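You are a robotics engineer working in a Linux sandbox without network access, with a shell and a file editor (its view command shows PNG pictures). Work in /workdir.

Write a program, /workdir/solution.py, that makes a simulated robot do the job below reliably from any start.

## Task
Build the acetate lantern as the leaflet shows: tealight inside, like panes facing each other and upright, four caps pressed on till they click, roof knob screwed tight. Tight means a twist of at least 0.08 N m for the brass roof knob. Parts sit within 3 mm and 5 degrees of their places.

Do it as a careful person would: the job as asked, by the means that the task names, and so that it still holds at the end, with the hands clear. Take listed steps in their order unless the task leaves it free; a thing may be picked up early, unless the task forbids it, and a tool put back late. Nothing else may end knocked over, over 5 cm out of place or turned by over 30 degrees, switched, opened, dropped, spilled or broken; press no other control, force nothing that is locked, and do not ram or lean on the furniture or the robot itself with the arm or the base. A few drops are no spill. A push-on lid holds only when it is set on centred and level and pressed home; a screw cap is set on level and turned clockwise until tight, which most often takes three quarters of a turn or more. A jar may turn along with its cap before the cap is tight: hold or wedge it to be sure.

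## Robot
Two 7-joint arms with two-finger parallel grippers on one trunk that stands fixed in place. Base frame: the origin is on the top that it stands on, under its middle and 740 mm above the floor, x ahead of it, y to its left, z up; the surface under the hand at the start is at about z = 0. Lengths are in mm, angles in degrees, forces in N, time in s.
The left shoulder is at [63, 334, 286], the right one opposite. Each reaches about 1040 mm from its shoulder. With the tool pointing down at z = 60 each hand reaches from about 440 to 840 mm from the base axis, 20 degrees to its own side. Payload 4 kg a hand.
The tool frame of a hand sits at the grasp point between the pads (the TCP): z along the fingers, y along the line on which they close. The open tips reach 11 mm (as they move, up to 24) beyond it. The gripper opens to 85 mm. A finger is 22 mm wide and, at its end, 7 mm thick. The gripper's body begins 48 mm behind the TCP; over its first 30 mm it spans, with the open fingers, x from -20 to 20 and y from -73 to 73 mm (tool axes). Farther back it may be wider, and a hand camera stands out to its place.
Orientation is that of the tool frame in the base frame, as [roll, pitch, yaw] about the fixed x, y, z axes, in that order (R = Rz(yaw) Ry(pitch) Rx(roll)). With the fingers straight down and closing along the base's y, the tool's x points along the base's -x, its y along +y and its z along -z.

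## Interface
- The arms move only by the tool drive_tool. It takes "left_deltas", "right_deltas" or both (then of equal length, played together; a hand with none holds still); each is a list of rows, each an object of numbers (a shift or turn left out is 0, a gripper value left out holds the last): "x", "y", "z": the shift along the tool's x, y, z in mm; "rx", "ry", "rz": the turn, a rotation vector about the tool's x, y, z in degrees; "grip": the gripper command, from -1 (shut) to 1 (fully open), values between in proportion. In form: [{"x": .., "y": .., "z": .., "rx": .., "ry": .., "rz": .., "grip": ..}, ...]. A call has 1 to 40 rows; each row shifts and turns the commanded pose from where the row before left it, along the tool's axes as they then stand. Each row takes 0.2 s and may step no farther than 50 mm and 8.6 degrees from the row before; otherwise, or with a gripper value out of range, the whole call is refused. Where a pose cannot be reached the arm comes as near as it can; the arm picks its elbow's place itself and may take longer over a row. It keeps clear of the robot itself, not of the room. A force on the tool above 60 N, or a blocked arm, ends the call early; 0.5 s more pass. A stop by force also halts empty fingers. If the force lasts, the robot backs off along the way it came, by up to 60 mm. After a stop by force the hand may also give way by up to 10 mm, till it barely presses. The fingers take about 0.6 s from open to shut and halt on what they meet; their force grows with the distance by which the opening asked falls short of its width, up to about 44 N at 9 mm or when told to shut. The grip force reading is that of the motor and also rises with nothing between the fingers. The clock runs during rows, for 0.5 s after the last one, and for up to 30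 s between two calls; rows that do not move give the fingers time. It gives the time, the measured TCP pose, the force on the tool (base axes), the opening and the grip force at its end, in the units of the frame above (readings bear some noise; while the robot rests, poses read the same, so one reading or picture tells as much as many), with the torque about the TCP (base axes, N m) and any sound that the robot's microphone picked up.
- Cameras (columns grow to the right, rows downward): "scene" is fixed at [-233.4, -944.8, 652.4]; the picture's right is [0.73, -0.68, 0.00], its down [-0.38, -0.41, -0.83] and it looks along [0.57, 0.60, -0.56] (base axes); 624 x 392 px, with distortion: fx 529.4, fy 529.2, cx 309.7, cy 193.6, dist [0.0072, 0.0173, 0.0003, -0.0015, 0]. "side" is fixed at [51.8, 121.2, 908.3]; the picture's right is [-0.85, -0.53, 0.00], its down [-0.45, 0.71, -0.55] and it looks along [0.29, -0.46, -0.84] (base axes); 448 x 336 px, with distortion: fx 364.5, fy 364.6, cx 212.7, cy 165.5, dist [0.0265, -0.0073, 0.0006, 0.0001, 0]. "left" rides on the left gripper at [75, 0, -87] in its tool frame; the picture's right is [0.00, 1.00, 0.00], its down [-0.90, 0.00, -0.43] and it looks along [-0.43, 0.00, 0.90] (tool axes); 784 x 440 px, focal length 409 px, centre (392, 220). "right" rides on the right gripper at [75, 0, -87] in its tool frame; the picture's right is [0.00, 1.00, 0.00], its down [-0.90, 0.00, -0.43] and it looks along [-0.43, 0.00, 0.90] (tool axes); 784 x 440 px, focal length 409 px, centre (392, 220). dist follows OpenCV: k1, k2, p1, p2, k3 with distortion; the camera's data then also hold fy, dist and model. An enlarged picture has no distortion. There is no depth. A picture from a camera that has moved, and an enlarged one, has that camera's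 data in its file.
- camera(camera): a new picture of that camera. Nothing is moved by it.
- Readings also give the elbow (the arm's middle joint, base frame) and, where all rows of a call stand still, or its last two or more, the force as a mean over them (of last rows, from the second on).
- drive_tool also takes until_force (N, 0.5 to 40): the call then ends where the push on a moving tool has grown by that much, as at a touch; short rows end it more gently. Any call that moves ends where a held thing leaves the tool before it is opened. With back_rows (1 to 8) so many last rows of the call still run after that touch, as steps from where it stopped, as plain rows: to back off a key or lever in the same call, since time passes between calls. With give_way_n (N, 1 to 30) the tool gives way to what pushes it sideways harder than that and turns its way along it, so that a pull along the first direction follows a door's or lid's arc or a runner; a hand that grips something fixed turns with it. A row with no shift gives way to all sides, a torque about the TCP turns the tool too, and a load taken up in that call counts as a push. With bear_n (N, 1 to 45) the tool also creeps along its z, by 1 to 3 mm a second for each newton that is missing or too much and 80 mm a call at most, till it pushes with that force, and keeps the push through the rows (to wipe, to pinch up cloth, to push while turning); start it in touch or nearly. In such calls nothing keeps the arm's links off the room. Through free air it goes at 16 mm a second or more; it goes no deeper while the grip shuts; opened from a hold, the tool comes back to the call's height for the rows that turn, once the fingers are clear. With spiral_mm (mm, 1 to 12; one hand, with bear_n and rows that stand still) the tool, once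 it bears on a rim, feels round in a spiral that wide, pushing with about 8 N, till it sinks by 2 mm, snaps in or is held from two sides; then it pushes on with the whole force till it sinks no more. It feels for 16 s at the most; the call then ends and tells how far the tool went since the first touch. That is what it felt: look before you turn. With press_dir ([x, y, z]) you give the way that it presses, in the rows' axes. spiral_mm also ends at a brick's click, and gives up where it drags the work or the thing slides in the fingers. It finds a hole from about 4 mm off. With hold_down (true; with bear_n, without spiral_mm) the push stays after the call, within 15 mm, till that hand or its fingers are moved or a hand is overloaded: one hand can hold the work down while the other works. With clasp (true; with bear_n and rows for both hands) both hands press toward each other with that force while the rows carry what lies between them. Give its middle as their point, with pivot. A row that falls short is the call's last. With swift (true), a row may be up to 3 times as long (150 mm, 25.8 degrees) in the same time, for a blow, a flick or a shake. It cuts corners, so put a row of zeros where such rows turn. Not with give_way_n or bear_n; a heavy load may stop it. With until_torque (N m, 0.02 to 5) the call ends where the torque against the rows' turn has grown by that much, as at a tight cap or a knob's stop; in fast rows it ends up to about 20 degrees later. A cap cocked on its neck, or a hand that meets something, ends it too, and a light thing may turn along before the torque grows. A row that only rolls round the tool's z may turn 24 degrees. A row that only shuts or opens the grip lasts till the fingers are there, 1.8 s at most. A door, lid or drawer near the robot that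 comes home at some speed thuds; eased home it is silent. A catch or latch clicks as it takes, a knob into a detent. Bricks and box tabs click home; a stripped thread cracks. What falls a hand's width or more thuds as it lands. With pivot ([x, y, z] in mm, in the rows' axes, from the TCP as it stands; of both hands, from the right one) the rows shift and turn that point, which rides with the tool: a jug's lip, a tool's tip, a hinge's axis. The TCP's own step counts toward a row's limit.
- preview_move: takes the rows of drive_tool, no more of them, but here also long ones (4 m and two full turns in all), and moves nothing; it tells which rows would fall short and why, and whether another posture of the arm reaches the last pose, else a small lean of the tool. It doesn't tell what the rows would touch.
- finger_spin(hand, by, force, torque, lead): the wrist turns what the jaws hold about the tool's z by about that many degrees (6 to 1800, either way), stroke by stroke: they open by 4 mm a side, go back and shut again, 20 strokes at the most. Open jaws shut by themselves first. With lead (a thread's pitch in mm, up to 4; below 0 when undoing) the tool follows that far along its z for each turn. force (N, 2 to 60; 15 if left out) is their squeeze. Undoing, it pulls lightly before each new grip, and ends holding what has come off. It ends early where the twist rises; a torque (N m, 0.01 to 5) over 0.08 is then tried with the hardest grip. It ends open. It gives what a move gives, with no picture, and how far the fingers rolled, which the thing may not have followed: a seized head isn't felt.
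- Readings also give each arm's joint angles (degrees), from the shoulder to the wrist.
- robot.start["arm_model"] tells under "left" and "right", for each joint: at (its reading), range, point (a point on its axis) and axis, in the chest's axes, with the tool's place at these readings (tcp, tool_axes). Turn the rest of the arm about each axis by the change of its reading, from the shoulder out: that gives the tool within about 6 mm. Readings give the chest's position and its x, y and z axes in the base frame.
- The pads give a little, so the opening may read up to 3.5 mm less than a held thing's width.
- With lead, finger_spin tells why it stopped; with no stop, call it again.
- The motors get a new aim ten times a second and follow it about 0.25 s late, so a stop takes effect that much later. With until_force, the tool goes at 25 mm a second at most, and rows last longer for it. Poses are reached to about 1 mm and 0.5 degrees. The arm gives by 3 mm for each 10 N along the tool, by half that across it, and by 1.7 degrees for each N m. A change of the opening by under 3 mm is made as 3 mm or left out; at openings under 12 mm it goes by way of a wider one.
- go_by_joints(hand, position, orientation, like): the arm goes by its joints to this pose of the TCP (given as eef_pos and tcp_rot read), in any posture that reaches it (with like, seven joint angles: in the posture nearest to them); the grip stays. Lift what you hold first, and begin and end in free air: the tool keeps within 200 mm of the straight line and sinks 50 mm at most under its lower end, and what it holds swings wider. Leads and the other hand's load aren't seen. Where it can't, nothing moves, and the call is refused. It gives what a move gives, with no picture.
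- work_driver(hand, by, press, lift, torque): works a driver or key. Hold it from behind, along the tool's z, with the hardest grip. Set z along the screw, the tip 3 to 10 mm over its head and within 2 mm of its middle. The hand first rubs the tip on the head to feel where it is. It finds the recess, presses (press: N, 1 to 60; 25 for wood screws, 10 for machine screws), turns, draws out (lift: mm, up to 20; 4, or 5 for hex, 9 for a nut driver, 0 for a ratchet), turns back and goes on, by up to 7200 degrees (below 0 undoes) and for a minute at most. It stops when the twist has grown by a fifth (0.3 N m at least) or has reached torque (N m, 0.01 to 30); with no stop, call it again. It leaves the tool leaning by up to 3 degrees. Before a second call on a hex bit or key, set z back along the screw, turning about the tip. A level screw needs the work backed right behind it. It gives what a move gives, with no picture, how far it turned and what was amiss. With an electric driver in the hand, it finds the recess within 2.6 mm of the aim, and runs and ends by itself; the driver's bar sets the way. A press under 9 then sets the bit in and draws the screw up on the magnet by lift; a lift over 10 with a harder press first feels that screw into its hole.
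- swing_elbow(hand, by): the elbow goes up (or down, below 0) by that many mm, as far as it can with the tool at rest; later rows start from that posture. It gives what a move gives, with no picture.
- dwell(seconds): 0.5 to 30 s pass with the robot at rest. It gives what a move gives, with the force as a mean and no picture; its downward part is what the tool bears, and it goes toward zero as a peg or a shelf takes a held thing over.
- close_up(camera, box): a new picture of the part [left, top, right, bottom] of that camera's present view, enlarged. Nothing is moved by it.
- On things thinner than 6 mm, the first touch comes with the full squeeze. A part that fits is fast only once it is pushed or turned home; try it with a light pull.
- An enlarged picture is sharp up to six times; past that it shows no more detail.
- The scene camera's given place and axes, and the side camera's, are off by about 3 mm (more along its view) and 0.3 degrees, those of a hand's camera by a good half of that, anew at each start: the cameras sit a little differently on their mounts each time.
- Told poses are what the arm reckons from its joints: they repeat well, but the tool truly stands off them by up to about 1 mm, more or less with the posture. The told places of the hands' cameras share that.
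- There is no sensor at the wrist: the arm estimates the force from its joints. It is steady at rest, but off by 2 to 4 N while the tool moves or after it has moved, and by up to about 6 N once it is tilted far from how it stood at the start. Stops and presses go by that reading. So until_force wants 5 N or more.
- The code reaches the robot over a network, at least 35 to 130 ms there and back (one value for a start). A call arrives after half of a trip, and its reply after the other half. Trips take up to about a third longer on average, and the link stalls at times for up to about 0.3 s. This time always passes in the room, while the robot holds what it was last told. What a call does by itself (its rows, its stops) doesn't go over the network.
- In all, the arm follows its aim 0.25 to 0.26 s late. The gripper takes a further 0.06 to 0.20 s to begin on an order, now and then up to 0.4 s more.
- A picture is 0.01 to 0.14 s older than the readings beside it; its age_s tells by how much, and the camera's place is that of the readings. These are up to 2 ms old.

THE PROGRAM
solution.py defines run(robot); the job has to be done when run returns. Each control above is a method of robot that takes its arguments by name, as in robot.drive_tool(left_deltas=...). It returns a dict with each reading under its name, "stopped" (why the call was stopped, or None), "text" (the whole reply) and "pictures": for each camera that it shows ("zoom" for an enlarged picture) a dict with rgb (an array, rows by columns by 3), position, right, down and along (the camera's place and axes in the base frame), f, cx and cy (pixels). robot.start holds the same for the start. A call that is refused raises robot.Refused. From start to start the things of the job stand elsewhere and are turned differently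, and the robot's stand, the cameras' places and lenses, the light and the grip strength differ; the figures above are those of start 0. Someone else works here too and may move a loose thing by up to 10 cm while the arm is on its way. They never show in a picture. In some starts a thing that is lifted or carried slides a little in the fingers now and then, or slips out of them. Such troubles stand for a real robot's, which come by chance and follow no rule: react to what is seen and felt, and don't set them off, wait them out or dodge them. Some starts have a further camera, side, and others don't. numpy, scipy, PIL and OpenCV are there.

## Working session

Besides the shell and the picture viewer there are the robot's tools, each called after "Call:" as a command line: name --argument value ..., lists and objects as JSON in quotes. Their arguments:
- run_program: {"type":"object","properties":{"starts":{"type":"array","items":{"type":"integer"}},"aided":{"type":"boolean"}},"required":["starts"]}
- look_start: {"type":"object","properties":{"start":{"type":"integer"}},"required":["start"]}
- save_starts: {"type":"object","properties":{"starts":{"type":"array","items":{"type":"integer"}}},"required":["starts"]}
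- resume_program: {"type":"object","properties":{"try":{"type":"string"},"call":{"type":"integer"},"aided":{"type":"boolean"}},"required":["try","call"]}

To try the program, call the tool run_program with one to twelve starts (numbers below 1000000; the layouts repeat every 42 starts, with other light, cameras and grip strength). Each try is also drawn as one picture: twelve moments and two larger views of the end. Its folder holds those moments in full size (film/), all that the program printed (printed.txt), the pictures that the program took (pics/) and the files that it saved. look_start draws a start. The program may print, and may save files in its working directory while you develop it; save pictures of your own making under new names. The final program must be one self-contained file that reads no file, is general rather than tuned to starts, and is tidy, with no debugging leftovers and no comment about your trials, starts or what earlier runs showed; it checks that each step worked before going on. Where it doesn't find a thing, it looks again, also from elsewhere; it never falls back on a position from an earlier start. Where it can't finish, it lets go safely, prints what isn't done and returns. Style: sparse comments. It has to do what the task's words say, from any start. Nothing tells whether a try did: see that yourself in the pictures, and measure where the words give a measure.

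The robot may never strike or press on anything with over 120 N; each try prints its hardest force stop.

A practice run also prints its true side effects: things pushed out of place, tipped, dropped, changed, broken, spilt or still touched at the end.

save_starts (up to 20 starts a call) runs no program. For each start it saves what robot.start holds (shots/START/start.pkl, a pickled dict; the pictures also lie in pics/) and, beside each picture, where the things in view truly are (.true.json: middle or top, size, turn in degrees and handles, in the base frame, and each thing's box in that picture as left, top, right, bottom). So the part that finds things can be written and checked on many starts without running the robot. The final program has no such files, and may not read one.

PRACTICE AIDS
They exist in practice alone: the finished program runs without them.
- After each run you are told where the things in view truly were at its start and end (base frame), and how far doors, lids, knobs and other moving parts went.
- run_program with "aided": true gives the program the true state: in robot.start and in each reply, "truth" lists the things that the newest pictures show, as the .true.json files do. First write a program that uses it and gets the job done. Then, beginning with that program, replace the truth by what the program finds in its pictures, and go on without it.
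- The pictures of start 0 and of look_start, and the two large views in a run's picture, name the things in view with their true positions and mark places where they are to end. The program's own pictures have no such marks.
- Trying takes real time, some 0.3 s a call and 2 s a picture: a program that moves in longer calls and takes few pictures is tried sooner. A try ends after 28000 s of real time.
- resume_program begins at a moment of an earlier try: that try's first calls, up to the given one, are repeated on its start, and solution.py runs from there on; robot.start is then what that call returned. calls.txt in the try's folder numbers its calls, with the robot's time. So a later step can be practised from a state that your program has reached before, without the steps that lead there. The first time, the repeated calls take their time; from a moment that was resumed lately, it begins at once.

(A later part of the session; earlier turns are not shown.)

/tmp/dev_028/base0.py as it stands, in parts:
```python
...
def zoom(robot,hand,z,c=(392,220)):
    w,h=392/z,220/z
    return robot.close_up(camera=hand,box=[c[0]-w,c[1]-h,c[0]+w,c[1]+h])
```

Call:
run_program --starts '[342,343,344,345,346,347,348,349,350,351,352]'

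```text
start 342: the program ran to its end; ended at 1959 s after 958 calls; force stops 0; side effects: none; picture: runs/047_start342/film.png
truly, at the start (base frame, mm): lantern base middle [187.0, 68.0, 17.0], turned 76.0 degrees; lantern post middle [294.0, 233.0, 72.0], turned -102.0 degrees; lantern post middle [339.0, 223.0, 72.0], turned -102.0 degrees; lantern post middle [384.0, 213.0, 72.0], turned -102.0 degrees; lantern post middle [429.0, 203.0, 72.0], turned -102.0 degrees; battery tealight middle [462.0, 312.0, 18.0], turned -85.0 degrees; green lantern pane middle [300.0, -106.0, 55.0], turned -83.0 degrees; green lantern pane middle [205.0, -118.0, 55.0], turned -83.0 degrees; red lantern pane middle [253.0, -112.0, 55.0], turned -83.0 degrees; red lantern pane middle [348.0, -100.0, 55.0], turned -83.0 degrees; lantern top frame middle [410.0, 48.0, 5.0], turned -102.0 degrees; copper lantern roof middle [515.0, 399.0, 31.0], turned -150.0 degrees; gold post cap middle [209.0, -218.0, 9.0], turned 99.0 degrees; gold post cap middle [483.0, -133.0, 9.0], turned 47.0 degrees; gold post cap middle [405.0, -169.0, 9.0], turned -179.0 degrees; gold post cap middle [101.0, -52.0, 9.0], turned 20.0 degrees
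truly, at the end (base frame, mm): lantern base middle [187.0, 68.0, 17.0], turned 76.0 degrees; lantern post middle [245.0, 104.0, 80.0], turned -104.0 degrees; lantern post middle [151.0, 126.0, 80.0], turned -14.0 degrees; lantern post middle [129.0, 33.0, 80.0], turned 166.0 degrees; lantern post middle [222.0, 10.0, 80.0], turned 166.0 degrees; battery tealight middle [188.0, 68.0, 44.0], turned -169.0 degrees; green lantern pane middle [140.0, 80.0, 76.0], turned -104.0 degrees; green lantern pane middle [234.0, 57.0, 76.0], turned -104.0 degrees; red lantern pane middle [175.0, 21.0, 76.0], turned -14.0 degrees; red lantern pane middle [198.0, 115.0, 76.0], turned 166.0 degrees; lantern top frame middle [187.0, 69.0, 133.0], turned -104.0 degrees; copper lantern roof middle [187.0, 69.0, 162.0], turned -15.0 degrees; gold post cap middle [222.0, 10.0, 147.0], turned 115.0 degrees; gold post cap middle [151.0, 126.0, 147.0], turned 90.0 degrees; gold post cap middle [245.0, 104.0, 147.0], turned -156.0 degrees; gold post cap middle [129.0, 33.0, 147.0], turned 28.0 degrees
Trouble: the roof is not where it was.
Trouble: the knob is not fast in its place.
Trouble: the lantern is not where it was.
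Trouble: the lantern is not where it was.
Trouble: the lantern is not where it was.
Trouble: the lantern is not where it was.
Trouble: the lantern is not where it was.
Not done: knob.

start 343: the program ran to its end; ended at 1057 s after 540 calls; force stops 0; side effects: none; picture: runs/047_start343/film.png
truly, at the start (base frame, mm): lantern base middle [303.0, -340.0, 17.0], turned -91.0 degrees; lantern post middle [217.0, -206.0, 72.0], turned -83.0 degrees; lantern post middle [263.0, -200.0, 72.0], turned -83.0 degrees; lantern post middle [309.0, -195.0, 72.0], turned -83.0 degrees; lantern post middle [354.0, -189.0, 72.0], turned -83.0 degrees; battery tealight middle [340.0, -98.0, 18.0], turned -23.0 degrees; green lantern pane middle [302.0, -580.0, 55.0], turned -116.0 degrees; green lantern pane middle [216.0, -538.0, 55.0], turned -116.0 degrees; red lantern pane middle [259.0, -559.0, 55.0], turned -116.0 degrees; red lantern pane middle [345.0, -601.0, 55.0], turned -116.0 degrees; lantern top frame middle [455.0, -352.0, 5.0], turned 89.0 degrees; copper lantern roof middle [137.0, -26.0, 31.0], turned -61.0 degrees; gold post cap middle [258.0, -704.0, 9.0], turned 162.0 degrees; gold post cap middle [465.0, -619.0, 9.0], turned -158.0 degrees; gold post cap middle [199.0, -290.0, 9.0], turned 103.0 degrees; gold post cap middle [337.0, -456.0, 9.0], turned 44.0 degrees
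truly, at the end (base frame, mm): lantern base middle [303.0, -340.0, 17.0], turned -91.0 degrees; lantern post middle [353.0, -293.0, 80.0], turned 178.0 degrees; lantern post middle [257.0, -291.0, 80.0], turned -91.0 degrees; lantern post middle [254.0, -387.0, 80.0], turned 178.0 degrees; lantern post middle [350.0, -389.0, 80.0], turned -92.0 degrees; battery tealight middle [303.0, -341.0, 44.0], turned 45.0 degrees; green lantern pane middle [351.0, -342.0, 76.0], turned 88.0 degrees; green lantern pane middle [255.0, -338.0, 76.0], turned -92.0 degrees; red lantern pane middle [305.0, -292.0, 76.0], turned -2.0 degrees; red lantern pane middle [301.0, -388.0, 76.0], turned -2.0 degrees; lantern top frame middle [303.0, -340.0, 133.0], turned 87.0 degrees; copper lantern roof middle [303.0, -340.0, 162.0], turned -92.0 degrees; gold post cap middle [350.0, -389.0, 147.0], turned -151.0 degrees; gold post cap middle [353.0, -293.0, 147.0], turned -105.0 degrees; gold post cap middle [257.0, -291.0, 147.0], turned 29.0 degrees; gold post cap middle [254.0, -387.0, 147.0], turned 99.0 degrees
The lantern is built.

start 344: the program ran to its end; ended at 1105 s after 630 calls; force stops 0; side effects: none; picture: runs/047_start344/film.png
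truly, at the start (base frame, mm): lantern base middle [239.0, -410.0, 17.0], turned -15.0 degrees; lantern post middle [178.0, -276.0, 72.0], turned -89.0 degrees; lantern post middle [224.0, -275.0, 72.0], turned -89.0 degrees; lantern post middle [270.0, -274.0, 72.0], turned -89.0 degrees; lantern post middle [316.0, -273.0, 72.0], turned -89.0 degrees; battery tealight middle [394.0, -75.0, 18.0], turned -7.0 degrees; green lantern pane middle [314.0, -577.0, 55.0], turned -82.0 degrees; green lantern pane middle [219.0, -591.0, 55.0], turned -82.0 degrees; red lantern pane middle [267.0, -584.0, 55.0], turned -82.0 degrees; red lantern pane middle [362.0, -570.0, 55.0], turned -82.0 degrees; lantern top frame middle [408.0, -409.0, 5.0], turned -96.0 degrees; copper lantern roof middle [224.0, -132.0, 31.0], turned 118.0 degrees; gold post cap middle [171.0, -696.0, 9.0], turned 170.0 degrees; gold post cap middle [57.0, -784.0, 9.0], turned 110.0 degrees; gold post cap middle [146.0, -632.0, 9.0], turned 5.0 degrees; gold post cap middle [505.0, -664.0, 9.0], turned -116.0 degrees
truly, at the end (base frame, mm): lantern base middle [239.0, -410.0, 17.0], turned -15.0 degrees; lantern post middle [180.0, -444.0, 80.0], turned -105.0 degrees; lantern post middle [273.0, -469.0, 80.0], turned -105.0 degrees; lantern post middle [298.0, -376.0, 80.0], turned -105.0 degrees; lantern post middle [205.0, -352.0, 80.0], turned -105.0 degrees; battery tealight middle [239.0, -410.0, 44.0], turned 48.0 degrees; green lantern pane middle [285.0, -423.0, 76.0], turned -106.0 degrees; green lantern pane middle [193.0, -397.0, 76.0], turned -106.0 degrees; red lantern pane middle [252.0, -364.0, 76.0], turned -16.0 degrees; red lantern pane middle [226.0, -457.0, 76.0],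 turned -16.0 degrees; lantern top frame middle [239.0, -410.0, 133.0], turned -106.0 degrees; copper lantern roof middle [239.0, -410.0, 162.0], turned 73.0 degrees; gold post cap middle [298.0, -376.0, 147.0], turned -113.0 degrees; gold post cap middle [273.0, -469.0, 147.0], turned 175.0 degrees; gold post cap middle [180.0, -444.0, 147.0], turned 64.0 degrees; gold post cap middle [205.0, -352.0, 147.0], turned 39.0 degrees
Trouble: the post slipped out of the left hand.
Trouble: the fingers missed the cap.
The lantern is built.

start 345: the program ran to its end; ended at 955 s after 490 calls; force stops 0; side effects: none; picture: runs/047_start345/film.png
truly, at the start (base frame, mm): lantern base middle [296.0, -5.0, 17.0], turned -92.0 degrees; lantern post middle [229.0, 198.0, 72.0], turned -119.0 degrees; lantern post middle [270.0, 176.0, 72.0], turned -119.0 degrees; lantern post middle [310.0, 154.0, 72.0], turned -119.0 degrees; lantern post middle [350.0, 132.0, 72.0], turned -119.0 degrees; battery tealight middle [156.0, -7.0, 18.0], turned 170.0 degrees; green lantern pane middle [305.0, -149.0, 55.0], turned -92.0 degrees; green lantern pane middle [209.0, -145.0, 55.0], turned -92.0 degrees; red lantern pane middle [257.0, -147.0, 55.0], turned -92.0 degrees; red lantern pane middle [353.0, -151.0, 55.0], turned -92.0 degrees; lantern top frame middle [453.0, -3.0, 5.0], turned -96.0 degrees; copper lantern roof middle [437.0, 320.0, 31.0], turned 40.0 degrees; gold post cap middle [55.0, -204.0, 9.0], turned -11.0 degrees; gold post cap middle [154.0, -182.0, 9.0], turned -101.0 degrees; gold post cap middle [404.0, -173.0, 9.0], turned 121.0 degrees; gold post cap middle [497.0, -237.0, 9.0], turned 86.0 degrees
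truly, at the end (base frame, mm): lantern base middle [296.0, -5.0, 17.0], turned -92.0 degrees; lantern post middle [250.0, 45.0, 80.0], turned -92.0 degrees; lantern post middle [342.0, -55.0, 80.0], turned 178.0 degrees; lantern post middle [346.0, 41.0, 80.0], turned -92.0 degrees; lantern post middle [246.0, -51.0, 80.0], turned 178.0 degrees; battery tealight middle [297.0, -4.0, 44.0], turned 138.0 degrees; green lantern pane middle [248.0, -3.0, 76.0], turned -93.0 degrees; green lantern pane middle [344.0, -7.0, 76.0], turned -93.0 degrees; red lantern pane middle [294.0, -53.0, 76.0], turned -3.0 degrees; red lantern pane middle [298.0, 43.0, 76.0], turned -3.0 degrees; lantern top frame middle [296.0, -5.0, 133.0], turned -93.0 degrees; copper lantern roof middle [296.0, -5.0, 162.0], turned -94.0 degrees; gold post cap middle [346.0, 41.0, 147.0], turned 153.0 degrees; gold post cap middle [342.0, -55.0, 147.0], turned -119.0 degrees; gold post cap middle [246.0, -51.0, 147.0], turned 71.0 degrees; gold post cap middle [250.0, 45.0, 147.0], turned 91.0 degrees
The lantern is built.

start 346: the program ran to its end; ended at 763 s after 357 calls; force stops 0; side effects: none; picture: runs/047_start346/film.png
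truly, at the start (base frame, mm): lantern base middle [232.0, -10.0, 17.0], turned -134.0 degrees; lantern post middle [311.0, 129.0, 72.0], turned -91.0 degrees; lantern post middle [357.0, 129.0, 72.0], turned -91.0 degrees; lantern post middle [403.0, 128.0, 72.0], turned -91.0 degrees; lantern post middle [449.0, 128.0, 72.0], turned -91.0 degrees; battery tealight middle [554.0, 253.0, 18.0], turned -171.0 degrees; green lantern pane middle [357.0, -187.0, 55.0], turned -84.0 degrees; green lantern pane middle [261.0, -197.0, 55.0], turned -84.0 degrees; red lantern pane middle [309.0, -192.0, 55.0], turned -84.0 degrees; red lantern pane middle [405.0, -182.0, 55.0], turned -84.0 degrees; lantern top frame middle [429.0, 9.0, 5.0], turned -85.0 degrees; copper lantern roof middle [112.0, 179.0, 31.0], turned 159.0 degrees; gold post cap middle [72.0, -101.0, 9.0], turned 31.0 degrees; gold post cap middle [168.0, -293.0, 9.0], turned -153.0 degrees; gold post cap middle [475.0, -217.0, 9.0], turned 116.0 degrees; gold post cap middle [489.0, -137.0, 9.0], turned 156.0 degrees
truly, at the end (base frame, mm): lantern base middle [232.0, -10.0, 17.0], turned -134.0 degrees; lantern post middle [311.0, 129.0, 72.0], turned -91.0 degrees; lantern post middle [357.0, 129.0, 72.0], turned -91.0 degrees; lantern post middle [403.0, 128.0, 72.0], turned -91.0 degrees; lantern post middle [449.0, 128.0, 72.0], turned -91.0 degrees; battery tealight middle [613.0, 261.0, 18.0], turned -172.0 degrees; green lantern pane middle [357.0, -187.0, 55.0], turned -84.0 degrees; green lantern pane middle [261.0, -197.0, 55.0], turned -84.0 degrees; red lantern pane middle [309.0, -192.0, 55.0], turned -84.0 degrees; red lantern pane middle [405.0, -182.0, 55.0], turned -84.0 degrees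; lantern top frame middle [429.0, 9.0, 5.0], turned -85.0 degrees; copper lantern roof middle [112.0, 179.0, 31.0], turned 159.0 degrees; gold post cap middle [72.0, -101.0, 9.0], turned 31.0 degrees; gold post cap middle [168.0, -293.0, 9.0], turned -153.0 degrees; gold post cap middle [475.0, -217.0, 9.0], turned 116.0 degrees; gold post cap middle [489.0, -137.0, 9.0], turned 156.0 degrees
Trouble: the fingers missed the tealight.
Trouble: the tealight is out of reach.
Trouble: the tealight is out of reach.
Trouble: the tealight is out of reach.
Trouble: the tealight is out of reach.
Trouble: the tealight is out of reach.
Not done: tealight, post 1, post 2, post 3, post 4, pane 1, pane 3, pane 2, pane 4, top frame, cap 1, cap 2, cap 3, cap 4, roof, knob.

start 347: the program ran to its end; ended at 979 s after 515 calls; force stops 0; side effects: none; picture: runs/047_start347/film.png
truly, at the start (base frame, mm): lantern base middle [276.0, -406.0, 17.0], turned 43.0 degrees; lantern post middle [186.0, -269.0, 72.0], turned -83.0 degrees; lantern post middle [232.0, -263.0, 72.0], turned -83.0 degrees; lantern post middle [278.0, -257.0, 72.0], turned -83.0 degrees; lantern post middle [323.0, -251.0, 72.0], turned -83.0 degrees; battery tealight middle [430.0, -243.0, 18.0], turned -100.0 degrees; green lantern pane middle [257.0, -605.0, 55.0], turned -111.0 degrees; green lantern pane middle [167.0, -571.0, 55.0], turned -111.0 degrees; red lantern pane middle [212.0, -588.0, 55.0], turned -111.0 degrees; red lantern pane middle [302.0, -622.0, 55.0], turned -111.0 degrees; lantern top frame middle [464.0, -415.0, 5.0], turned -87.0 degrees; copper lantern roof middle [403.0, -153.0, 31.0], turned 112.0 degrees; gold post cap middle [533.0, -677.0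, 9.0], turned -49.0 degrees; gold post cap middle [463.0, -601.0, 9.0], turned 61.0 degrees; gold post cap middle [253.0, -777.0, 9.0], turned -130.0 degrees; gold post cap middle [426.0, -540.0, 9.0], turned -45.0 degrees
truly, at the end (base frame, mm): lantern base middle [276.0, -406.0, 17.0], turned 43.0 degrees; lantern post middle [279.0, -338.0, 80.0], turned -48.0 degrees; lantern post middle [208.0, -403.0, 80.0], turned -138.0 degrees; lantern post middle [273.0, -474.0, 80.0], turned -137.0 degrees; lantern post middle [344.0, -409.0, 80.0], turned -137.0 degrees; battery tealight middle [277.0, -406.0, 44.0], turned 163.0 degrees; green lantern pane middle [308.0, -442.0, 76.0], turned 42.0 degrees; green lantern pane middle [244.0, -371.0, 76.0], turned 42.0 degrees; red lantern pane middle [241.0, -439.0, 76.0], turned -48.0 degrees; red lantern pane middle [312.0, -374.0, 76.0], turned -48.0 degrees; lantern top frame middle [276.0, -406.0, 133.0], turned -138.0 degrees; copper lantern roof middle [276.0, -407.0, 162.0], turned 42.0 degrees; gold post cap middle [344.0, -409.0, 147.0], turned 6.0 degrees; gold post cap middle [273.0, -474.0, 147.0], turned 70.0 degrees; gold post cap middle [208.0, -403.0, 147.0], turned 24.0 degrees; gold post cap middle [279.0, -338.0, 147.0], turned 23.0 degrees
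The lantern is built.

start 348: the program ran to its end; ended at 1013 s after 526 calls; force stops 0; side effects: none; picture: runs/047_start348/film.png
truly, at the start (base frame, mm): lantern base middle [284.0, 8.0, 17.0], turned -90.0 degrees; lantern post middle [296.0, 137.0, 72.0], turned -89.0 degrees; lantern post middle [342.0, 138.0, 72.0], turned -89.0 degrees; lantern post middle [388.0, 139.0, 72.0], turned -89.0 degrees; lantern post middle [434.0, 140.0, 72.0], turned -89.0 degrees; battery tealight middle [178.0, 132.0, 18.0], turned 75.0 degrees; green lantern pane middle [324.0, -225.0, 55.0], turned -115.0 degrees; green lantern pane middle [237.0, -184.0, 55.0], turned -115.0 degrees; red lantern pane middle [281.0, -204.0, 55.0], turned -115.0 degrees; red lantern pane middle [368.0, -245.0, 55.0], turned -115.0 degrees; lantern top frame middle [441.0, -28.0, 5.0], turned -86.0 degrees; copper lantern roof middle [430.0, 315.0, 31.0], turned 85.0 degrees; gold post cap middle [455.0, -137.0, 9.0], turned -77.0 degrees; gold post cap middle [223.0, -94.0, 9.0], turned -112.0 degrees; gold post cap middle [101.0, 13.0, 9.0], turned -166.0 degrees; gold post cap middle [80.0, -108.0, 9.0], turned 32.0 degrees
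truly, at the end (base frame, mm): lantern base middle [284.0, 8.0, 17.0], turned -90.0 degrees; lantern post middle [332.0, -40.0, 80.0], turned -89.0 degrees; lantern post middle [236.0, 56.0, 80.0], turned 0.0 degrees; lantern post middle [332.0, 56.0, 80.0], turned -89.0 degrees; lantern post middle [236.0, -40.0, 80.0], turned -180.0 degrees; battery tealight middle [284.0, 9.0, 44.0], turned 45.0 degrees; green lantern pane middle [236.0, 8.0, 76.0], turned -90.0 degrees; green lantern pane middle [332.0, 8.0, 76.0], turned -90.0 degrees; red lantern pane middle [285.0, -41.0, 76.0], turned 0.0 degrees; red lantern pane middle [284.0, 56.0, 76.0], turned 180.0 degrees; lantern top frame middle [284.0, 8.0, 133.0], turned -90.0 degrees; copper lantern roof middle [285.0, 7.0, 162.0], turned 0.0 degrees; gold post cap middle [332.0, -40.0, 147.0], turned -78.0 degrees; gold post cap middle [236.0, 56.0, 147.0], turned -110.0 degrees; gold post cap middle [332.0, 56.0, 147.0], turned 153.0 degrees; gold post cap middle [236.0, -40.0, 147.0], turned 42.0 degrees
The lantern is built.

start 349: the program ran to its end; ended at 1008 s after 501 calls; force stops 0; side effects: none; picture: runs/047_start349/film.png
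truly, at the start (base frame, mm): lantern base middle [218.0, -57.0, 17.0], turned 10.0 degrees; lantern post middle [155.0, 75.0, 72.0], turned -94.0 degrees; lantern post middle [201.0, 72.0, 72.0], turned -94.0 degrees; lantern post middle [247.0, 69.0, 72.0], turned -94.0 degrees; lantern post middle [292.0, 66.0, 72.0], turned -94.0 degrees; battery tealight middle [54.0, -104.0, 18.0], turned 134.0 degrees; green lantern pane middle [298.0, -282.0, 55.0], turned -106.0 degrees; green lantern pane middle [205.0, -256.0, 55.0], turned -106.0 degrees; red lantern pane middle [251.0, -269.0, 55.0], turned -106.0 degrees; red lantern pane middle [344.0, -294.0, 55.0], turned -106.0 degrees; lantern top frame middle [394.0, -60.0, 5.0], turned -75.0 degrees; copper lantern roof middle [190.0, 169.0, 31.0], turned -35.0 degrees; gold post cap middle [255.0, -381.0, 9.0], turned -72.0 degrees; gold post cap middle [417.0, -307.0, 9.0], turned 152.0 degrees; gold post cap middle [405.0, -229.0, 9.0], turned 103.0 degrees; gold post cap middle [362.0, -442.0, 9.0], turned 119.0 degrees
truly, at the end (base frame, mm): lantern base middle [218.0, -57.0, 17.0], turned 10.0 degrees; lantern post middle [257.0, -1.0, 80.0], turned -80.0 degrees; lantern post middle [163.0, -18.0, 80.0], turned 10.0 degrees; lantern post middle [274.0, -96.0, 80.0], turned -80.0 degrees; lantern post middle [179.0, -112.0, 80.0], turned -80.0 degrees; battery tealight middle [219.0, -57.0, 44.0], turned -176.0 degrees; green lantern pane middle [210.0, -9.0, 76.0], turned -171.0 degrees; green lantern pane middle [226.0, -104.0, 76.0], turned 9.0 degrees; red lantern pane middle [171.0, -64.0, 76.0], turned -81.0 degrees; red lantern pane middle [266.0, -49.0, 76.0], turned -81.0 degrees;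 lantern top frame middle [218.0, -57.0, 133.0], turned -81.0 degrees; copper lantern roof middle [218.0, -56.0, 162.0], turned 9.0 degrees; gold post cap middle [274.0, -96.0, 147.0], turned 21.0 degrees; gold post cap middle [257.0, -1.0, 147.0], turned -134.0 degrees; gold post cap middle [179.0, -112.0, 147.0], turned 132.0 degrees; gold post cap middle [163.0, -18.0, 147.0], turned -131.0 degrees
The lantern is built.

start 350: the program ran to its end; ended at 1291 s after 675 calls; force stops 0; side effects: none; picture: runs/047_start350/film.png
truly, at the start (base frame, mm): lantern base middle [270.0, -381.0, 17.0], turned 92.0 degrees; lantern post middle [169.0, -258.0, 72.0], turned -70.0 degrees; lantern post middle [212.0, -242.0, 72.0], turned -70.0 degrees; lantern post middle [255.0, -227.0, 72.0], turned -70.0 degrees; lantern post middle [298.0, -211.0, 72.0], turned -70.0 degrees; battery tealight middle [117.0, -455.0, 18.0], turned -158.0 degrees; green lantern pane middle [389.0, -578.0, 55.0], turned -91.0 degrees; green lantern pane middle [293.0, -576.0, 55.0], turned -91.0 degrees; red lantern pane middle [341.0, -577.0, 55.0], turned -91.0 degrees; red lantern pane middle [437.0, -579.0, 55.0], turned -91.0 degrees; lantern top frame middle [460.0, -406.0, 5.0], turned -90.0 degrees; copper lantern roof middle [412.0, -160.0, 31.0], turned -134.0 degrees; gold post cap middle [79.0, -651.0, 9.0], turned 50.0 degrees; gold post cap middle [241.0, -563.0, 9.0], turned 167.0 degrees; gold post cap middle [382.0, -718.0, 9.0], turned 134.0 degrees; gold post cap middle [311.0, -709.0, 9.0], turned -11.0 degrees
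truly, at the end (base frame, mm): lantern base middle [270.0, -381.0, 17.0], turned 92.0 degrees; lantern post middle [224.0, -431.0, 80.0], turned 2.0 degrees; lantern post middle [220.0, -334.0, 80.0], turned 2.0 degrees; lantern post middle [316.0, -331.0, 80.0], turned -88.0 degrees; lantern post middle [320.0, -427.0, 80.0], turned -88.0 degrees; battery tealight middle [270.0, -382.0, 44.0], turned -115.0 degrees; green lantern pane middle [271.0, -428.0, 76.0], turned 2.0 degrees; green lantern pane middle [268.0, -333.0, 76.0], turned 2.0 degrees; red lantern pane middle [318.0, -379.0, 76.0], turned -88.0 degrees; red lantern pane middle [222.0, -383.0, 76.0], turned 92.0 degrees; lantern top frame middle [270.0, -381.0, 133.0], turned 1.0 degrees; copper lantern roof middle [270.0, -381.0, 162.0], turned -179.0 degrees; gold post cap middle [224.0, -431.0, 147.0], turned 116.0 degrees; gold post cap middle [220.0, -334.0, 147.0], turned 109.0 degrees; gold post cap middle [316.0, -331.0, 147.0], turned -158.0 degrees; gold post cap middle [319.0, -427.0, 147.0], turned 59.0 degrees
Trouble: the red pane slipped out of the right hand.
Trouble: the cap slipped out of the right hand.
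Trouble: the cap is not where it was.
The lantern is built.

start 351: the program ran to its end; ended at 980 s after 503 calls; force stops 0; side effects: none; picture: runs/047_start351/film.png
truly, at the start (base frame, mm): lantern base middle [321.0, -7.0, 17.0], turned -88.0 degrees; lantern post middle [154.0, 137.0, 72.0], turned -101.0 degrees; lantern post middle [199.0, 128.0, 72.0], turned -101.0 degrees; lantern post middle [245.0, 119.0, 72.0], turned -101.0 degrees; lantern post middle [290.0, 111.0, 72.0], turned -101.0 degrees; battery tealight middle [132.0, -30.0, 18.0], turned 155.0 degrees; green lantern pane middle [412.0, -162.0, 55.0], turned -78.0 degrees; green lantern pane middle [318.0, -182.0, 55.0], turned -78.0 degrees; red lantern pane middle [365.0, -172.0, 55.0], turned -78.0 degrees; red lantern pane middle [459.0, -152.0, 55.0], turned -78.0 degrees; lantern top frame middle [470.0, -15.0, 5.0], turned -90.0 degrees; copper lantern roof middle [481.0, 327.0, 31.0], turned -86.0 degrees; gold post cap middle [178.0, -98.0, 9.0], turned 39.0 degrees; gold post cap middle [165.0, -321.0, 9.0], turned 115.0 degrees; gold post cap middle [244.0, -355.0, 9.0], turned -11.0 degrees; gold post cap middle [189.0, -195.0, 9.0], turned 86.0 degrees
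truly, at the end (base frame, mm): lantern base middle [321.0, -7.0, 17.0], turned -88.0 degrees; lantern post middle [274.0, -56.0, 80.0], turned 2.0 degrees; lantern post middle [272.0, 40.0, 80.0], turned 2.0 degrees; lantern post middle [368.0, 43.0, 80.0], turned -88.0 degrees; lantern post middle [370.0, -53.0, 80.0], turned -88.0 degrees; battery tealight middle [321.0, -7.0, 44.0], turned 157.0 degrees; green lantern pane middle [320.0, 42.0, 76.0], turned -179.0 degrees; green lantern pane middle [322.0, -55.0, 76.0], turned 1.0 degrees; red lantern pane middle [273.0, -7.0, 76.0], turned -89.0 degrees; red lantern pane middle [369.0, -6.0, 76.0], turned -89.0 degrees; lantern top frame middle [321.0, -7.0, 133.0], turned -179.0 degrees; copper lantern roof middle [321.0, -6.0, 162.0], turned -180.0 degrees; gold post cap middle [368.0, 43.0, 147.0], turned 78.0 degrees; gold post cap middle [272.0, 40.0, 147.0], turned 17.0 degrees; gold post cap middle [274.0, -56.0, 147.0], turned -89.0 degrees; gold post cap middle [370.0, -53.0, 147.0], turned 103.0 degrees
The lantern is built.

start 352: the program ran to its end; ended at 1042 s after 563 calls; force stops 0; side effects: none; picture: runs/047_start352/film.png
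truly, at the start (base frame, mm): lantern base middle [296.0, -8.0, 17.0], turned -81.0 degrees; lantern post middle [262.0, 154.0, 72.0], turned -101.0 degrees; lantern post middle [307.0, 146.0, 72.0], turned -101.0 degrees; lantern post middle [352.0, 137.0, 72.0], turned -101.0 degrees; lantern post middle [398.0, 129.0, 72.0], turned -101.0 degrees; battery tealight middle [130.0, -25.0, 18.0], turned 163.0 degrees; green lantern pane middle [384.0, -162.0, 55.0], turned -82.0 degrees; green lantern pane middle [289.0, -176.0, 55.0], turned -82.0 degrees; red lantern pane middle [337.0, -169.0, 55.0], turned -82.0 degrees; red lantern pane middle [432.0, -155.0, 55.0], turned -82.0 degrees; lantern top frame middle [460.0, 5.0, 5.0], turned -87.0 degrees; copper lantern roof middle [144.0, 104.0, 31.0], turned -23.0 degrees; gold post cap middle [177.0, -261.0, 9.0], turned -16.0 degrees; gold post cap middle [374.0, -275.0, 9.0], turned -115.0 degrees; gold post cap middle [185.0, -124.0, 9.0], turned 139.0 degrees; gold post cap middle [80.0, -145.0, 9.0], turned 75.0 degrees
truly, at the end (base frame, mm): lantern base middle [296.0, -8.0, 17.0], turned -81.0 degrees; lantern post middle [241.0, 33.0, 80.0], turned 9.0 degrees; lantern post middle [336.0, 47.0, 80.0], turned -81.0 degrees; lantern post middle [350.0, -48.0, 80.0], turned -172.0 degrees; lantern post middle [255.0, -62.0, 80.0], turned -171.0 degrees; battery tealight middle [296.0, -8.0, 44.0], turned 172.0 degrees; green lantern pane middle [289.0, 40.0, 76.0], turned -172.0 degrees; green lantern pane middle [303.0, -55.0, 76.0], turned 8.0 degrees; red lantern pane middle [343.0, 0.0, 76.0], turned -82.0 degrees; red lantern pane middle [248.0, -14.0, 76.0], turned -82.0 degrees; lantern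 top frame middle [296.0, -7.0, 133.0], turned -172.0 degrees; copper lantern roof middle [296.0, -7.0, 162.0], turned 8.0 degrees; gold post cap middle [241.0, 33.0, 147.0], turned -75.0 degrees; gold post cap middle [351.0, -48.0, 148.0], turned -116.0 degrees; gold post cap middle [336.0, 47.0, 147.0], turned -175.0 degrees; gold post cap middle [255.0, -63.0, 148.0], turned 86.0 degrees
The lantern is built.
```

```bash
cd /workdir; ls runs/047_start342 | head; ls runs/047_start342/pics | wc -l; grep -n "finger_spin" runs/047_start342/calls.txt; ls runs/047_start342/pics | tail -150 | tr '\n' ' ' | cut -c1-1500
```

```text
calls.txt
film
film.png
pics
printed.txt
solution.py
384
614:614 1175.1 s finger_spin
615:615 1236.1 s finger_spin
616:616 1281.8 s finger_spin
617:617 1283.9 s finger_spin
618:618 1286.0 s finger_spin
619:619 1288.2 s finger_spin
620:620 1290.3 s finger_spin
659_zoom.json 659_zoom.png 682_left.json 682_left.png 685_left.json 685_left.png 688_left.json 688_left.png 691_left.json 691_left.png 697_right.json 697_right.png 700_right.json 700_right.png 703_right.json 703_right.png 707_right.json 707_right.png 712_left.json 712_left.png 715_left.json 715_left.png 718_left.json 718_left.png 722_left.json 722_left.png 727_right.json 727_right.png 730_right.json 730_right.png 733_right.json 733_right.png 736_right.json 736_right.png 742_zoom.json 742_zoom.png 745_zoom.json 745_zoom.png 755_zoom.json 755_zoom.png 763_left.json 763_left.png 766_left.json 766_left.png 769_left.json 769_left.png 773_left.json 773_left.png 779_right.json 779_right.png 782_right.json 782_right.png 785_right.json 785_right.png 788_right.json 788_right.png 793_zoom.json 793_zoom.png 808_left.json 808_left.png 811_left.json 811_left.png 814_left.json 814_left.png 818_left.json 818_left.png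 823_right.json 823_right.png 826_right.json 826_right.png 829_right.json 829_right.png 832_right.json 832_right.png 837_left.json 837_left.png 840_left.json 840_left.png 843_left.json 843_left.png 847_left.json 847_left.png 852_right.json 852_right.png 855_right.json 855_right.png 858_right.json 858_right.png 862_right.json 862_right.png 868_zoom.json 868_zoom.png 871_zoom.json 871_zoom.png 882_zoom.json 882_zoom.png 888_left.json 888_left.png 891_left.json 891_left.png 894_left.json 894_left.png 898_left.json 898_left.png 902_right.json 902_right.png 905_right.json 905_right.pn
```

View /workdir/runs/047_start342/film.png

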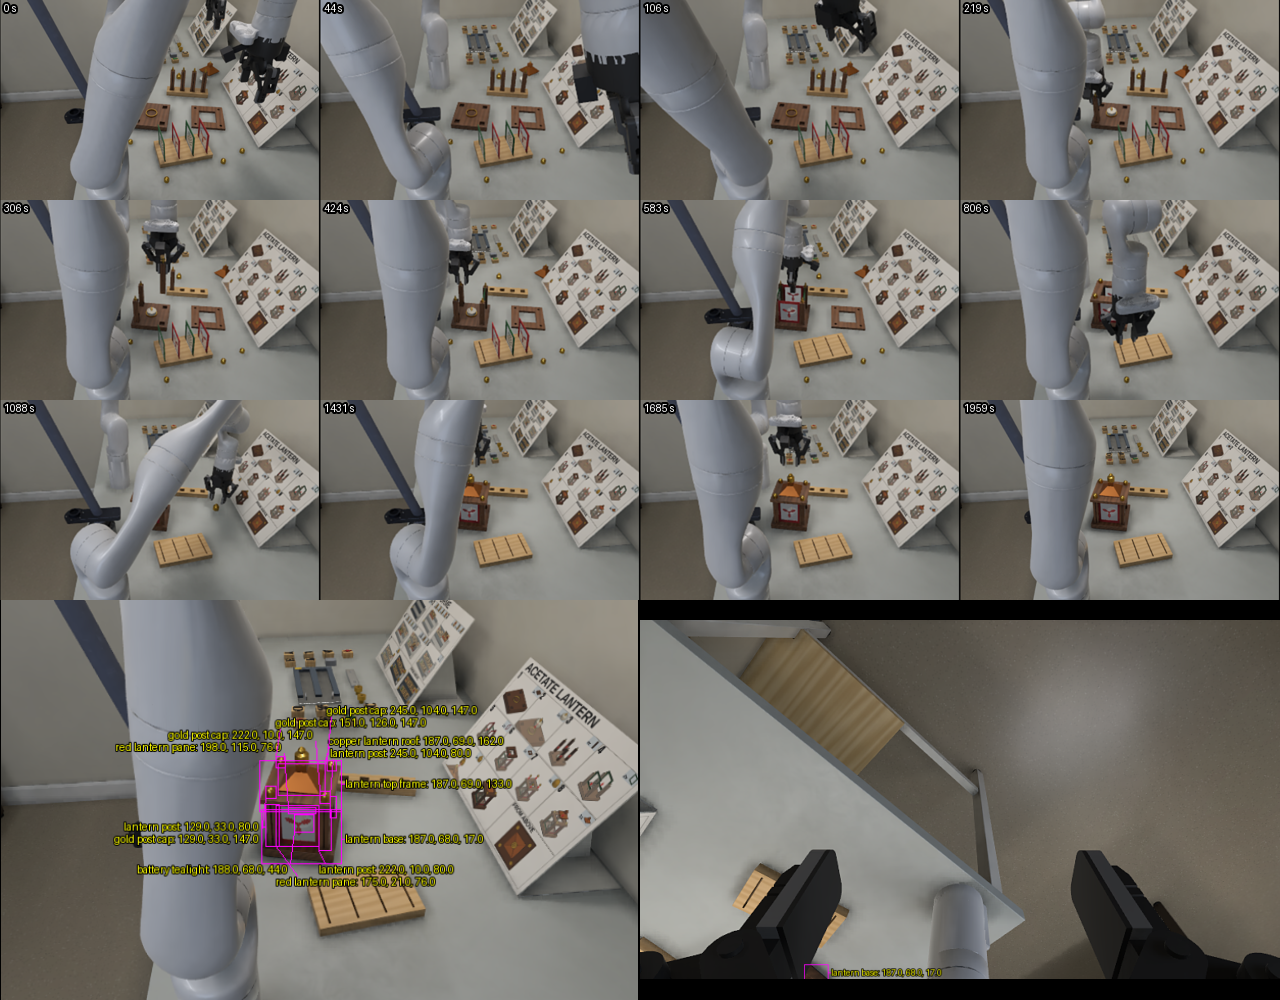

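View /workdir/runs/047_start346/film.png

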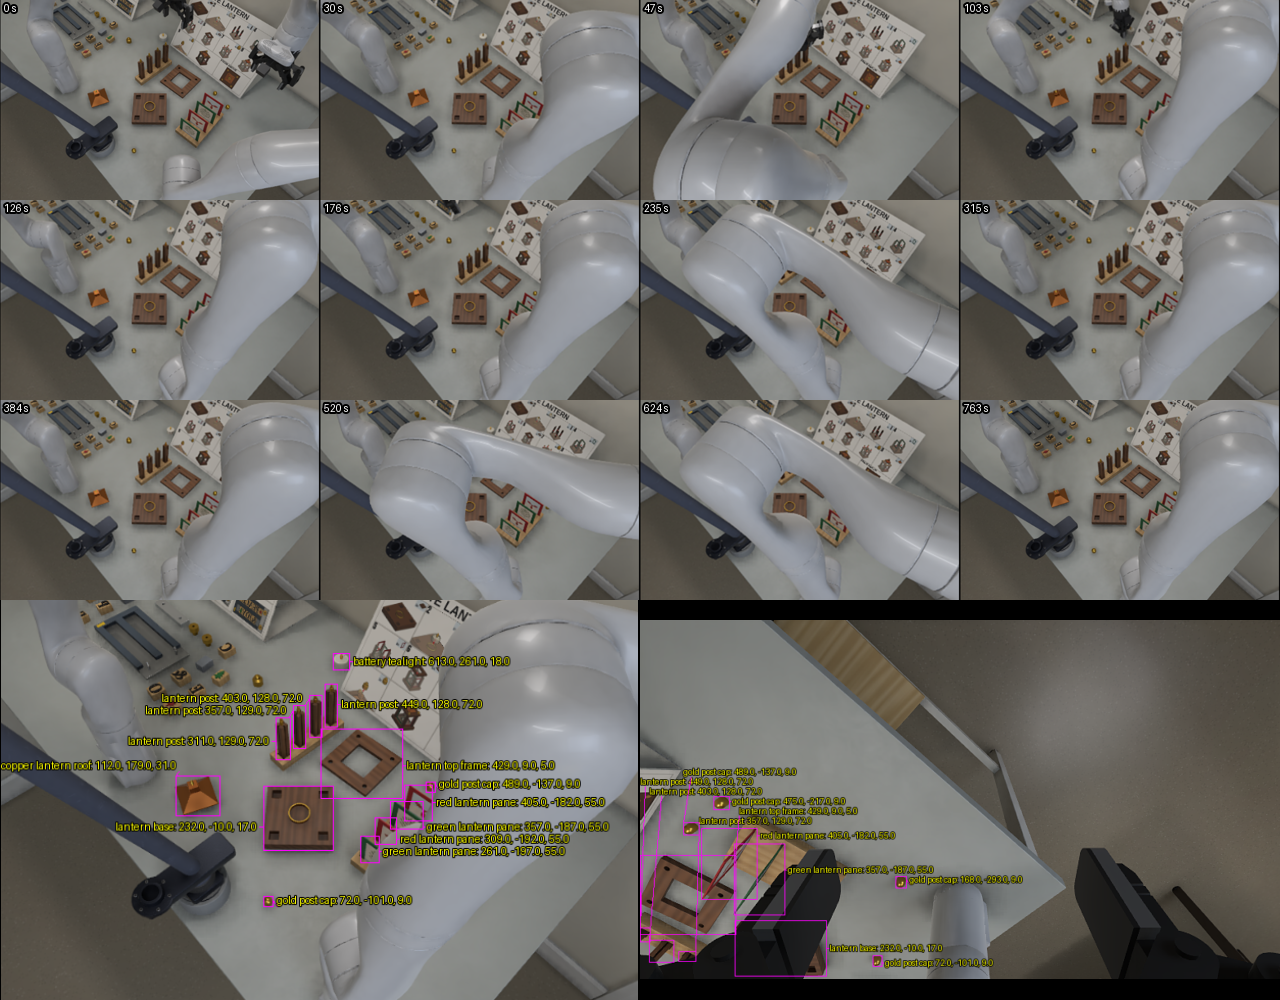

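```bash
cd /workdir; sed -n '596,684p' runs/047_start342/calls.txt | awk '{printf "%s %s %s | ", $1,$2,$4}'; echo; grep -h "^spin" runs/04[0-6]*/log.txt | sed 's/.*\] //' | sed 's/ [-0-9.]* [0-9]* t .*//' | sort | uniq -c; ls runs/047_start342/pics | grep "^6[0-5].*png" | tr '\n' ' '; cat runs/047_start342/pics/659_zoom.json; python3 - <<'E'
import glob,cv2,numpy as np
fs=sorted(f for f in glob.glob('/workdir/runs/047_start342/pics/*zoom.png') if 598<=int(f.split('/')[-1][:3])<=800)
ims=[]
for f in fs[:12]:
    im=cv2.resize(cv2.imread(f),(470,264)); cv2.putText(im,f.split('/')[-1],(5,15),0,0.5,(0,255,255)); ims.append(im)
while len(ims)%3: ims.append(ims[0]*0)
cv2.imwrite('/tmp/m.png',np.vstack([np.hstack(ims[i:i+3]) for i in range(0,len(ims),3)]))
E
```

```text
596 1078.9 close_up | 597 1080.5 drive_tool | 598 1088.0 drive_tool | 599 1088.8 drive_tool | 600 1091.0 drive_tool | 601 1092.1 drive_tool | 602 1093.3 drive_tool | 603 1097.0 drive_tool | 604 1098.6 swing_elbow | 605 1099.7 dwell | 606 1099.8 close_up | 607 1101.2 drive_tool | 608 1103.0 drive_tool | 609 1104.2 dwell | 610 1104.5 close_up | 611 1105.6 drive_tool | 612 1107.6 drive_tool | 613 1109.1 drive_tool | 614 1175.1 finger_spin | 615 1236.1 finger_spin | 616 1281.8 finger_spin | 617 1283.9 finger_spin | 618 1286.0 finger_spin | 619 1288.2 finger_spin | 620 1290.3 finger_spin | 621 1291.6 drive_tool | 622 1292.8 drive_tool | 623 1294.0 dwell | 624 1295.1 dwell | 625 1296.1 drive_tool | 626 1297.2 drive_tool | 627 1301.9 drive_tool | 628 1302.8 swing_elbow | 629 1307.5 drive_tool | 630 1308.6 dwell | 631 1308.8 camera | 632 1311.4 drive_tool | 633 1312.5 dwell | 634 1312.7 camera | 635 1314.5 drive_tool | 636 1315.7 dwell | 637 1315.8 camera | 638 1318.5 drive_tool | 639 1319.6 dwell | 640 1319.8 camera |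 641 1321.2 drive_tool | 642 1322.2 swing_elbow | 643 1323.6 drive_tool | 644 1326.0 swing_elbow | 645 1327.2 dwell | 646 1327.3 camera | 647 1329.9 drive_tool | 648 1331.0 dwell | 649 1331.2 camera | 650 1333.1 drive_tool | 651 1334.2 dwell | 652 1334.3 camera | 653 1337.0 drive_tool | 654 1338.3 swing_elbow | 655 1339.4 dwell | 656 1339.5 camera | 657 1359.2 drive_tool | 658 1361.3 drive_tool | 659 1362.4 dwell | 660 1362.6 camera | 661 1364.5 drive_tool | 662 1365.6 dwell | 663 1365.8 camera | 664 1367.6 drive_tool | 665 1368.8 dwell | 666 1368.9 camera | 667 1370.8 drive_tool | 668 1372.3 swing_elbow | 669 1373.5 dwell | 670 1373.6 camera | 671 1378.8 drive_tool | 672 1379.8 swing_elbow | 673 1383.0 drive_tool | 674 1384.2 dwell | 675 1384.3 camera | 676 1387.0 drive_tool | 677 1388.2 dwell | 678 1388.3 camera | 679 1390.3 drive_tool | 680 1391.4 dwell | 681 1391.6 camera | 682 1394.2 drive_tool | 683 1395.3 dwell | 684 1395.5 camera | 
     76 None
     76 the twist at the wrist rose to the torque asked for
607_zoom.png 611_zoom.png 619_zoom.png 622_zoom.png 626_zoom.png 635_zoom.png 644_zoom.png 655_zoom.png 659_zoom.png {"position": [205.8, 138.2, 314.6], "right": [0.9727, -0.2319, -0.0013], "down": [-0.2094, -0.8806, 0.4251], "along": [-0.0997, -0.4133, -0.9051], "f": 895.7, "cx": 399.7, "cy": 118.2, "age_s": 0.051}
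```

View /tmp/m.png

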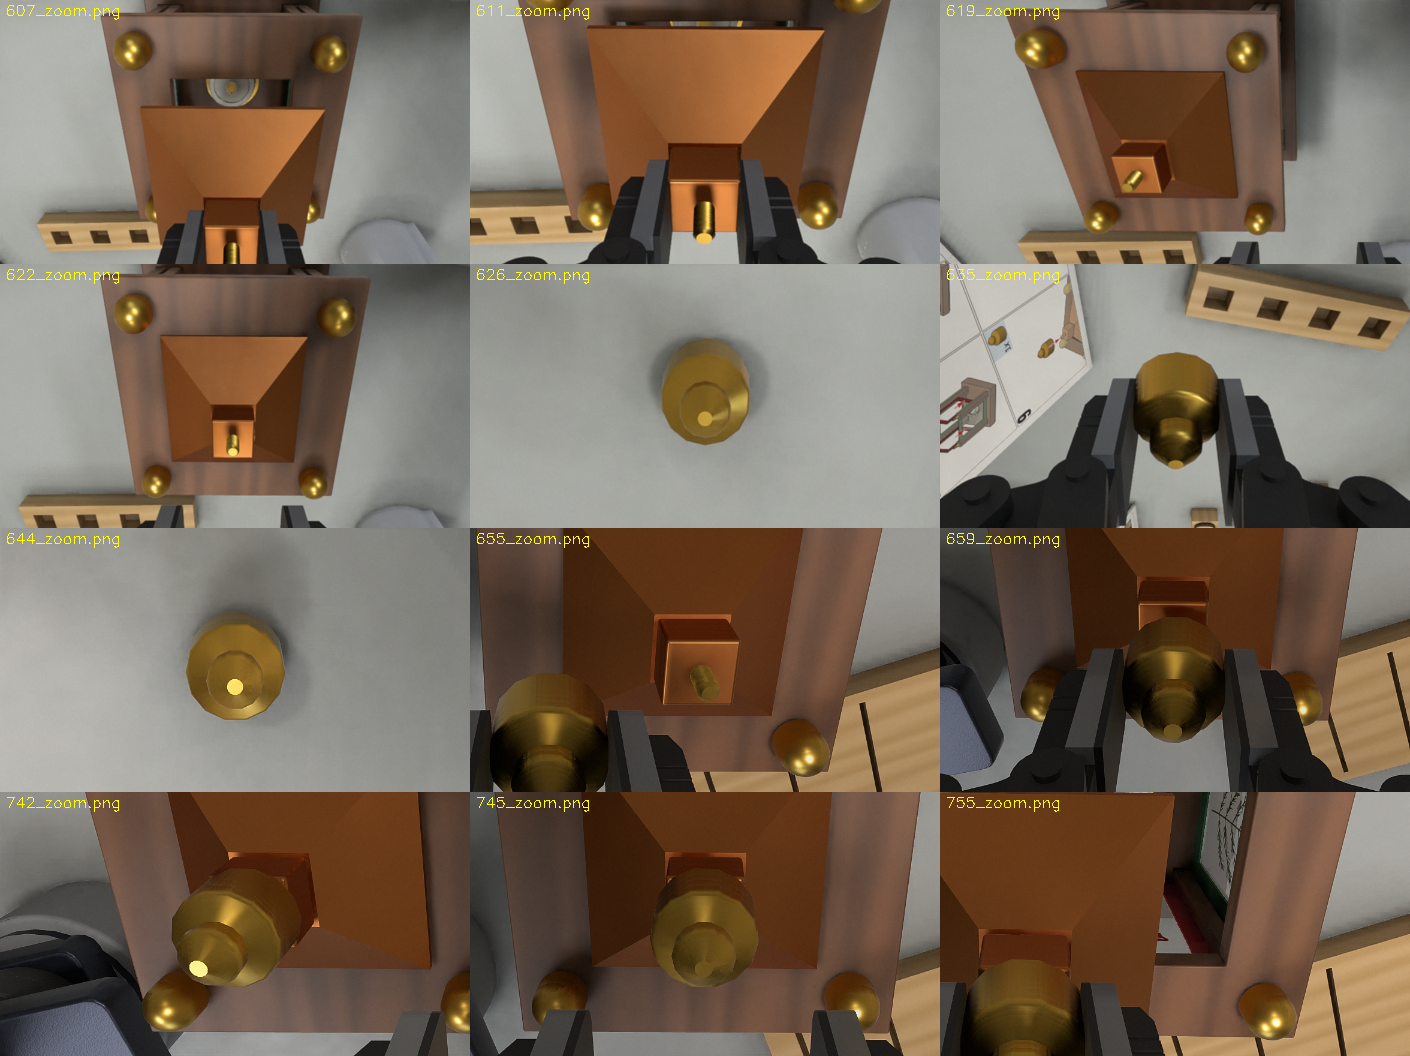

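```bash
cd /workdir; cp final.py bak/final047.py; cat > solution.py <<'E'
def run(robot):
    s = robot.start
    print(s["text"][:1500])
    hand = min(("left", "right"), key=lambda h: abs(s[h + "_eef_pos"][0] - 187) + abs(s[h + "_eef_pos"][1] - 69))
    r = robot.finger_spin(hand=hand, by=1800, force=20, torque=0.12, lead=1.0)
    print("----", r["text"][:1500])
E
```

```text
(no output)
```

Call:
resume_program --try "047_start342" --call 616

```text
start 342: the program ran to its end; ended at 1284 s after 1 calls; force stops 0; side effects: lan knob is still touched; picture: runs/048_start342/film.png
truly, at the start (base frame, mm): lantern base middle [187.0, 68.0, 17.0], turned 76.0 degrees; lantern post middle [294.0, 233.0, 72.0], turned -102.0 degrees; lantern post middle [339.0, 223.0, 72.0], turned -102.0 degrees; lantern post middle [384.0, 213.0, 72.0], turned -102.0 degrees; lantern post middle [429.0, 203.0, 72.0], turned -102.0 degrees; battery tealight middle [462.0, 312.0, 18.0], turned -85.0 degrees; green lantern pane middle [300.0, -106.0, 55.0], turned -83.0 degrees; green lantern pane middle [205.0, -118.0, 55.0], turned -83.0 degrees; red lantern pane middle [253.0, -112.0, 55.0], turned -83.0 degrees; red lantern pane middle [348.0, -100.0, 55.0], turned -83.0 degrees; lantern top frame middle [410.0, 48.0, 5.0], turned -102.0 degrees; copper lantern roof middle [515.0, 399.0, 31.0], turned -150.0 degrees; gold post cap middle [209.0, -218.0, 9.0], turned 99.0 degrees; gold post cap middle [483.0, -133.0, 9.0], turned 47.0 degrees; gold post cap middle [405.0, -169.0, 9.0], turned -179.0 degrees; gold post cap middle [101.0, -52.0, 9.0], turned 20.0 degrees
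truly, at the end (base frame, mm): lantern base middle [187.0, 68.0, 17.0], turned 76.0 degrees; lantern post middle [245.0, 104.0, 80.0], turned -104.0 degrees; lantern post middle [151.0, 127.0, 80.0], turned -13.0 degrees; lantern post middle [129.0, 33.0, 80.0], turned 166.0 degrees; lantern post middle [222.0, 10.0, 80.0], turned 166.0 degrees; battery tealight middle [188.0, 68.0, 44.0], turned -169.0 degrees; green lantern pane middle [140.0, 80.0, 76.0], turned -103.0 degrees; green lantern pane middle [234.0, 57.0, 76.0], turned -104.0 degrees; red lantern pane middle [175.0, 21.0, 76.0], turned -14.0 degrees; red lantern pane middle [198.0, 115.0, 76.0], turned 166.0 degrees; lantern top frame middle [186.0, 68.0, 133.0], turned -104.0 degrees; copper lantern roof middle [186.0, 68.0, 162.0], turned -14.0 degrees; gold post cap middle [222.0, 10.0, 147.0], turned 115.0 degrees; gold post cap middle [151.0, 127.0, 147.0], turned 90.0 degrees; gold post cap middle [245.0, 104.0, 147.0], turned -157.0 degrees; gold post cap middle [129.0, 33.0, 147.0], turned 27.0 degrees
t: 1281.8
left_eef_pos: [316.9, 595.2, 398.8]
left_tcp_rot: [180.0, 0.1, 46.1]
left_ft_force: [0.6, 0.6, -1.0]
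left_mean force: [0.66, 0.53, -1.01]
left_ft_torque: [-0.01, 0.13, -0.01]
left_width: 85.1
left_finger_force: 0.0
left_joint angles: [-27.0, 7.4, 22.7, 82.0, -2.9, 91.2, 3.5]
left_elbow: [108.0, 361.2, 703.1]
right_eef_pos: [185.9, 66.5, 235.7]
right_tcp_rot: [-179.1, -0.1, 56.2]
right_ft_force: [-2.2, 1.0, 0.6]
right_mean force: [-2.01, 1.08, 2.43]
right_ft_torque: [-0.02, -0.2, -0.03]
right_width: 0.0
right_finger_force: 24.9
right_joint angles: [73.7, 18.3, 2.8, 98.2, -1.9, 63.2, -14.0]
right_elbow: [102.0, -204.1, 684.9]
chest position: [-0.1, -0.0, 285.8]
chest axes: [[1.0, 0.0, 0.0], [0.0, 1.0, 0.0], [0.0, 0.0, 1.0]]
fingers rolled: 360.0
strokes: 3
stopped: the grip shut on nothing
---- t: 1283.9
left_eef_pos: [316.9, 595.2, 398.8]
left_tcp_rot: [180.0, 0.1, 46.1]
left_ft_force: [0.7, 0.5, -1.0]
left_mean force: [0.67, 0.55, -1.0]
left_ft_torque: [0.0, 0.14, -0.01]
left_width: 85.1
left_finger_force: 0.1
left_joint angles: [-27.0, 7.4, 22.7, 82.0, -2.9, 91.2, 3.5]
left_elbow: [108.0, 361.2, 703.1]
right_eef_pos: [185.9, 66.5, 235.7]
right_tcp_rot: [-179.1, -0.2, 56.2]
right_ft_force: [-2.3, 1.2, 0.6]
right_mean force: [-2.25, 1.04, 0.46]
right_ft_torque: [0.0, -0.26, -0.04]
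right_width: 0.0
right_finger_force: 24.6
right_joint angles: [73.7, 18.3, 2.8, 98.2, -1.9, 63.2, -14.0]
right_elbow: [102.1, -205.0, 685.1]
chest position: [-0.1, -0.0, 285.8]
chest axes: [[1.0, 0.0, 0.0], [0.0, 1.0, 0.0], [0.0, 0.0, 1.0]]
fingers rolled: 0.0
strokes: 0
stopped: the jaws are shut, and hold nothing
```

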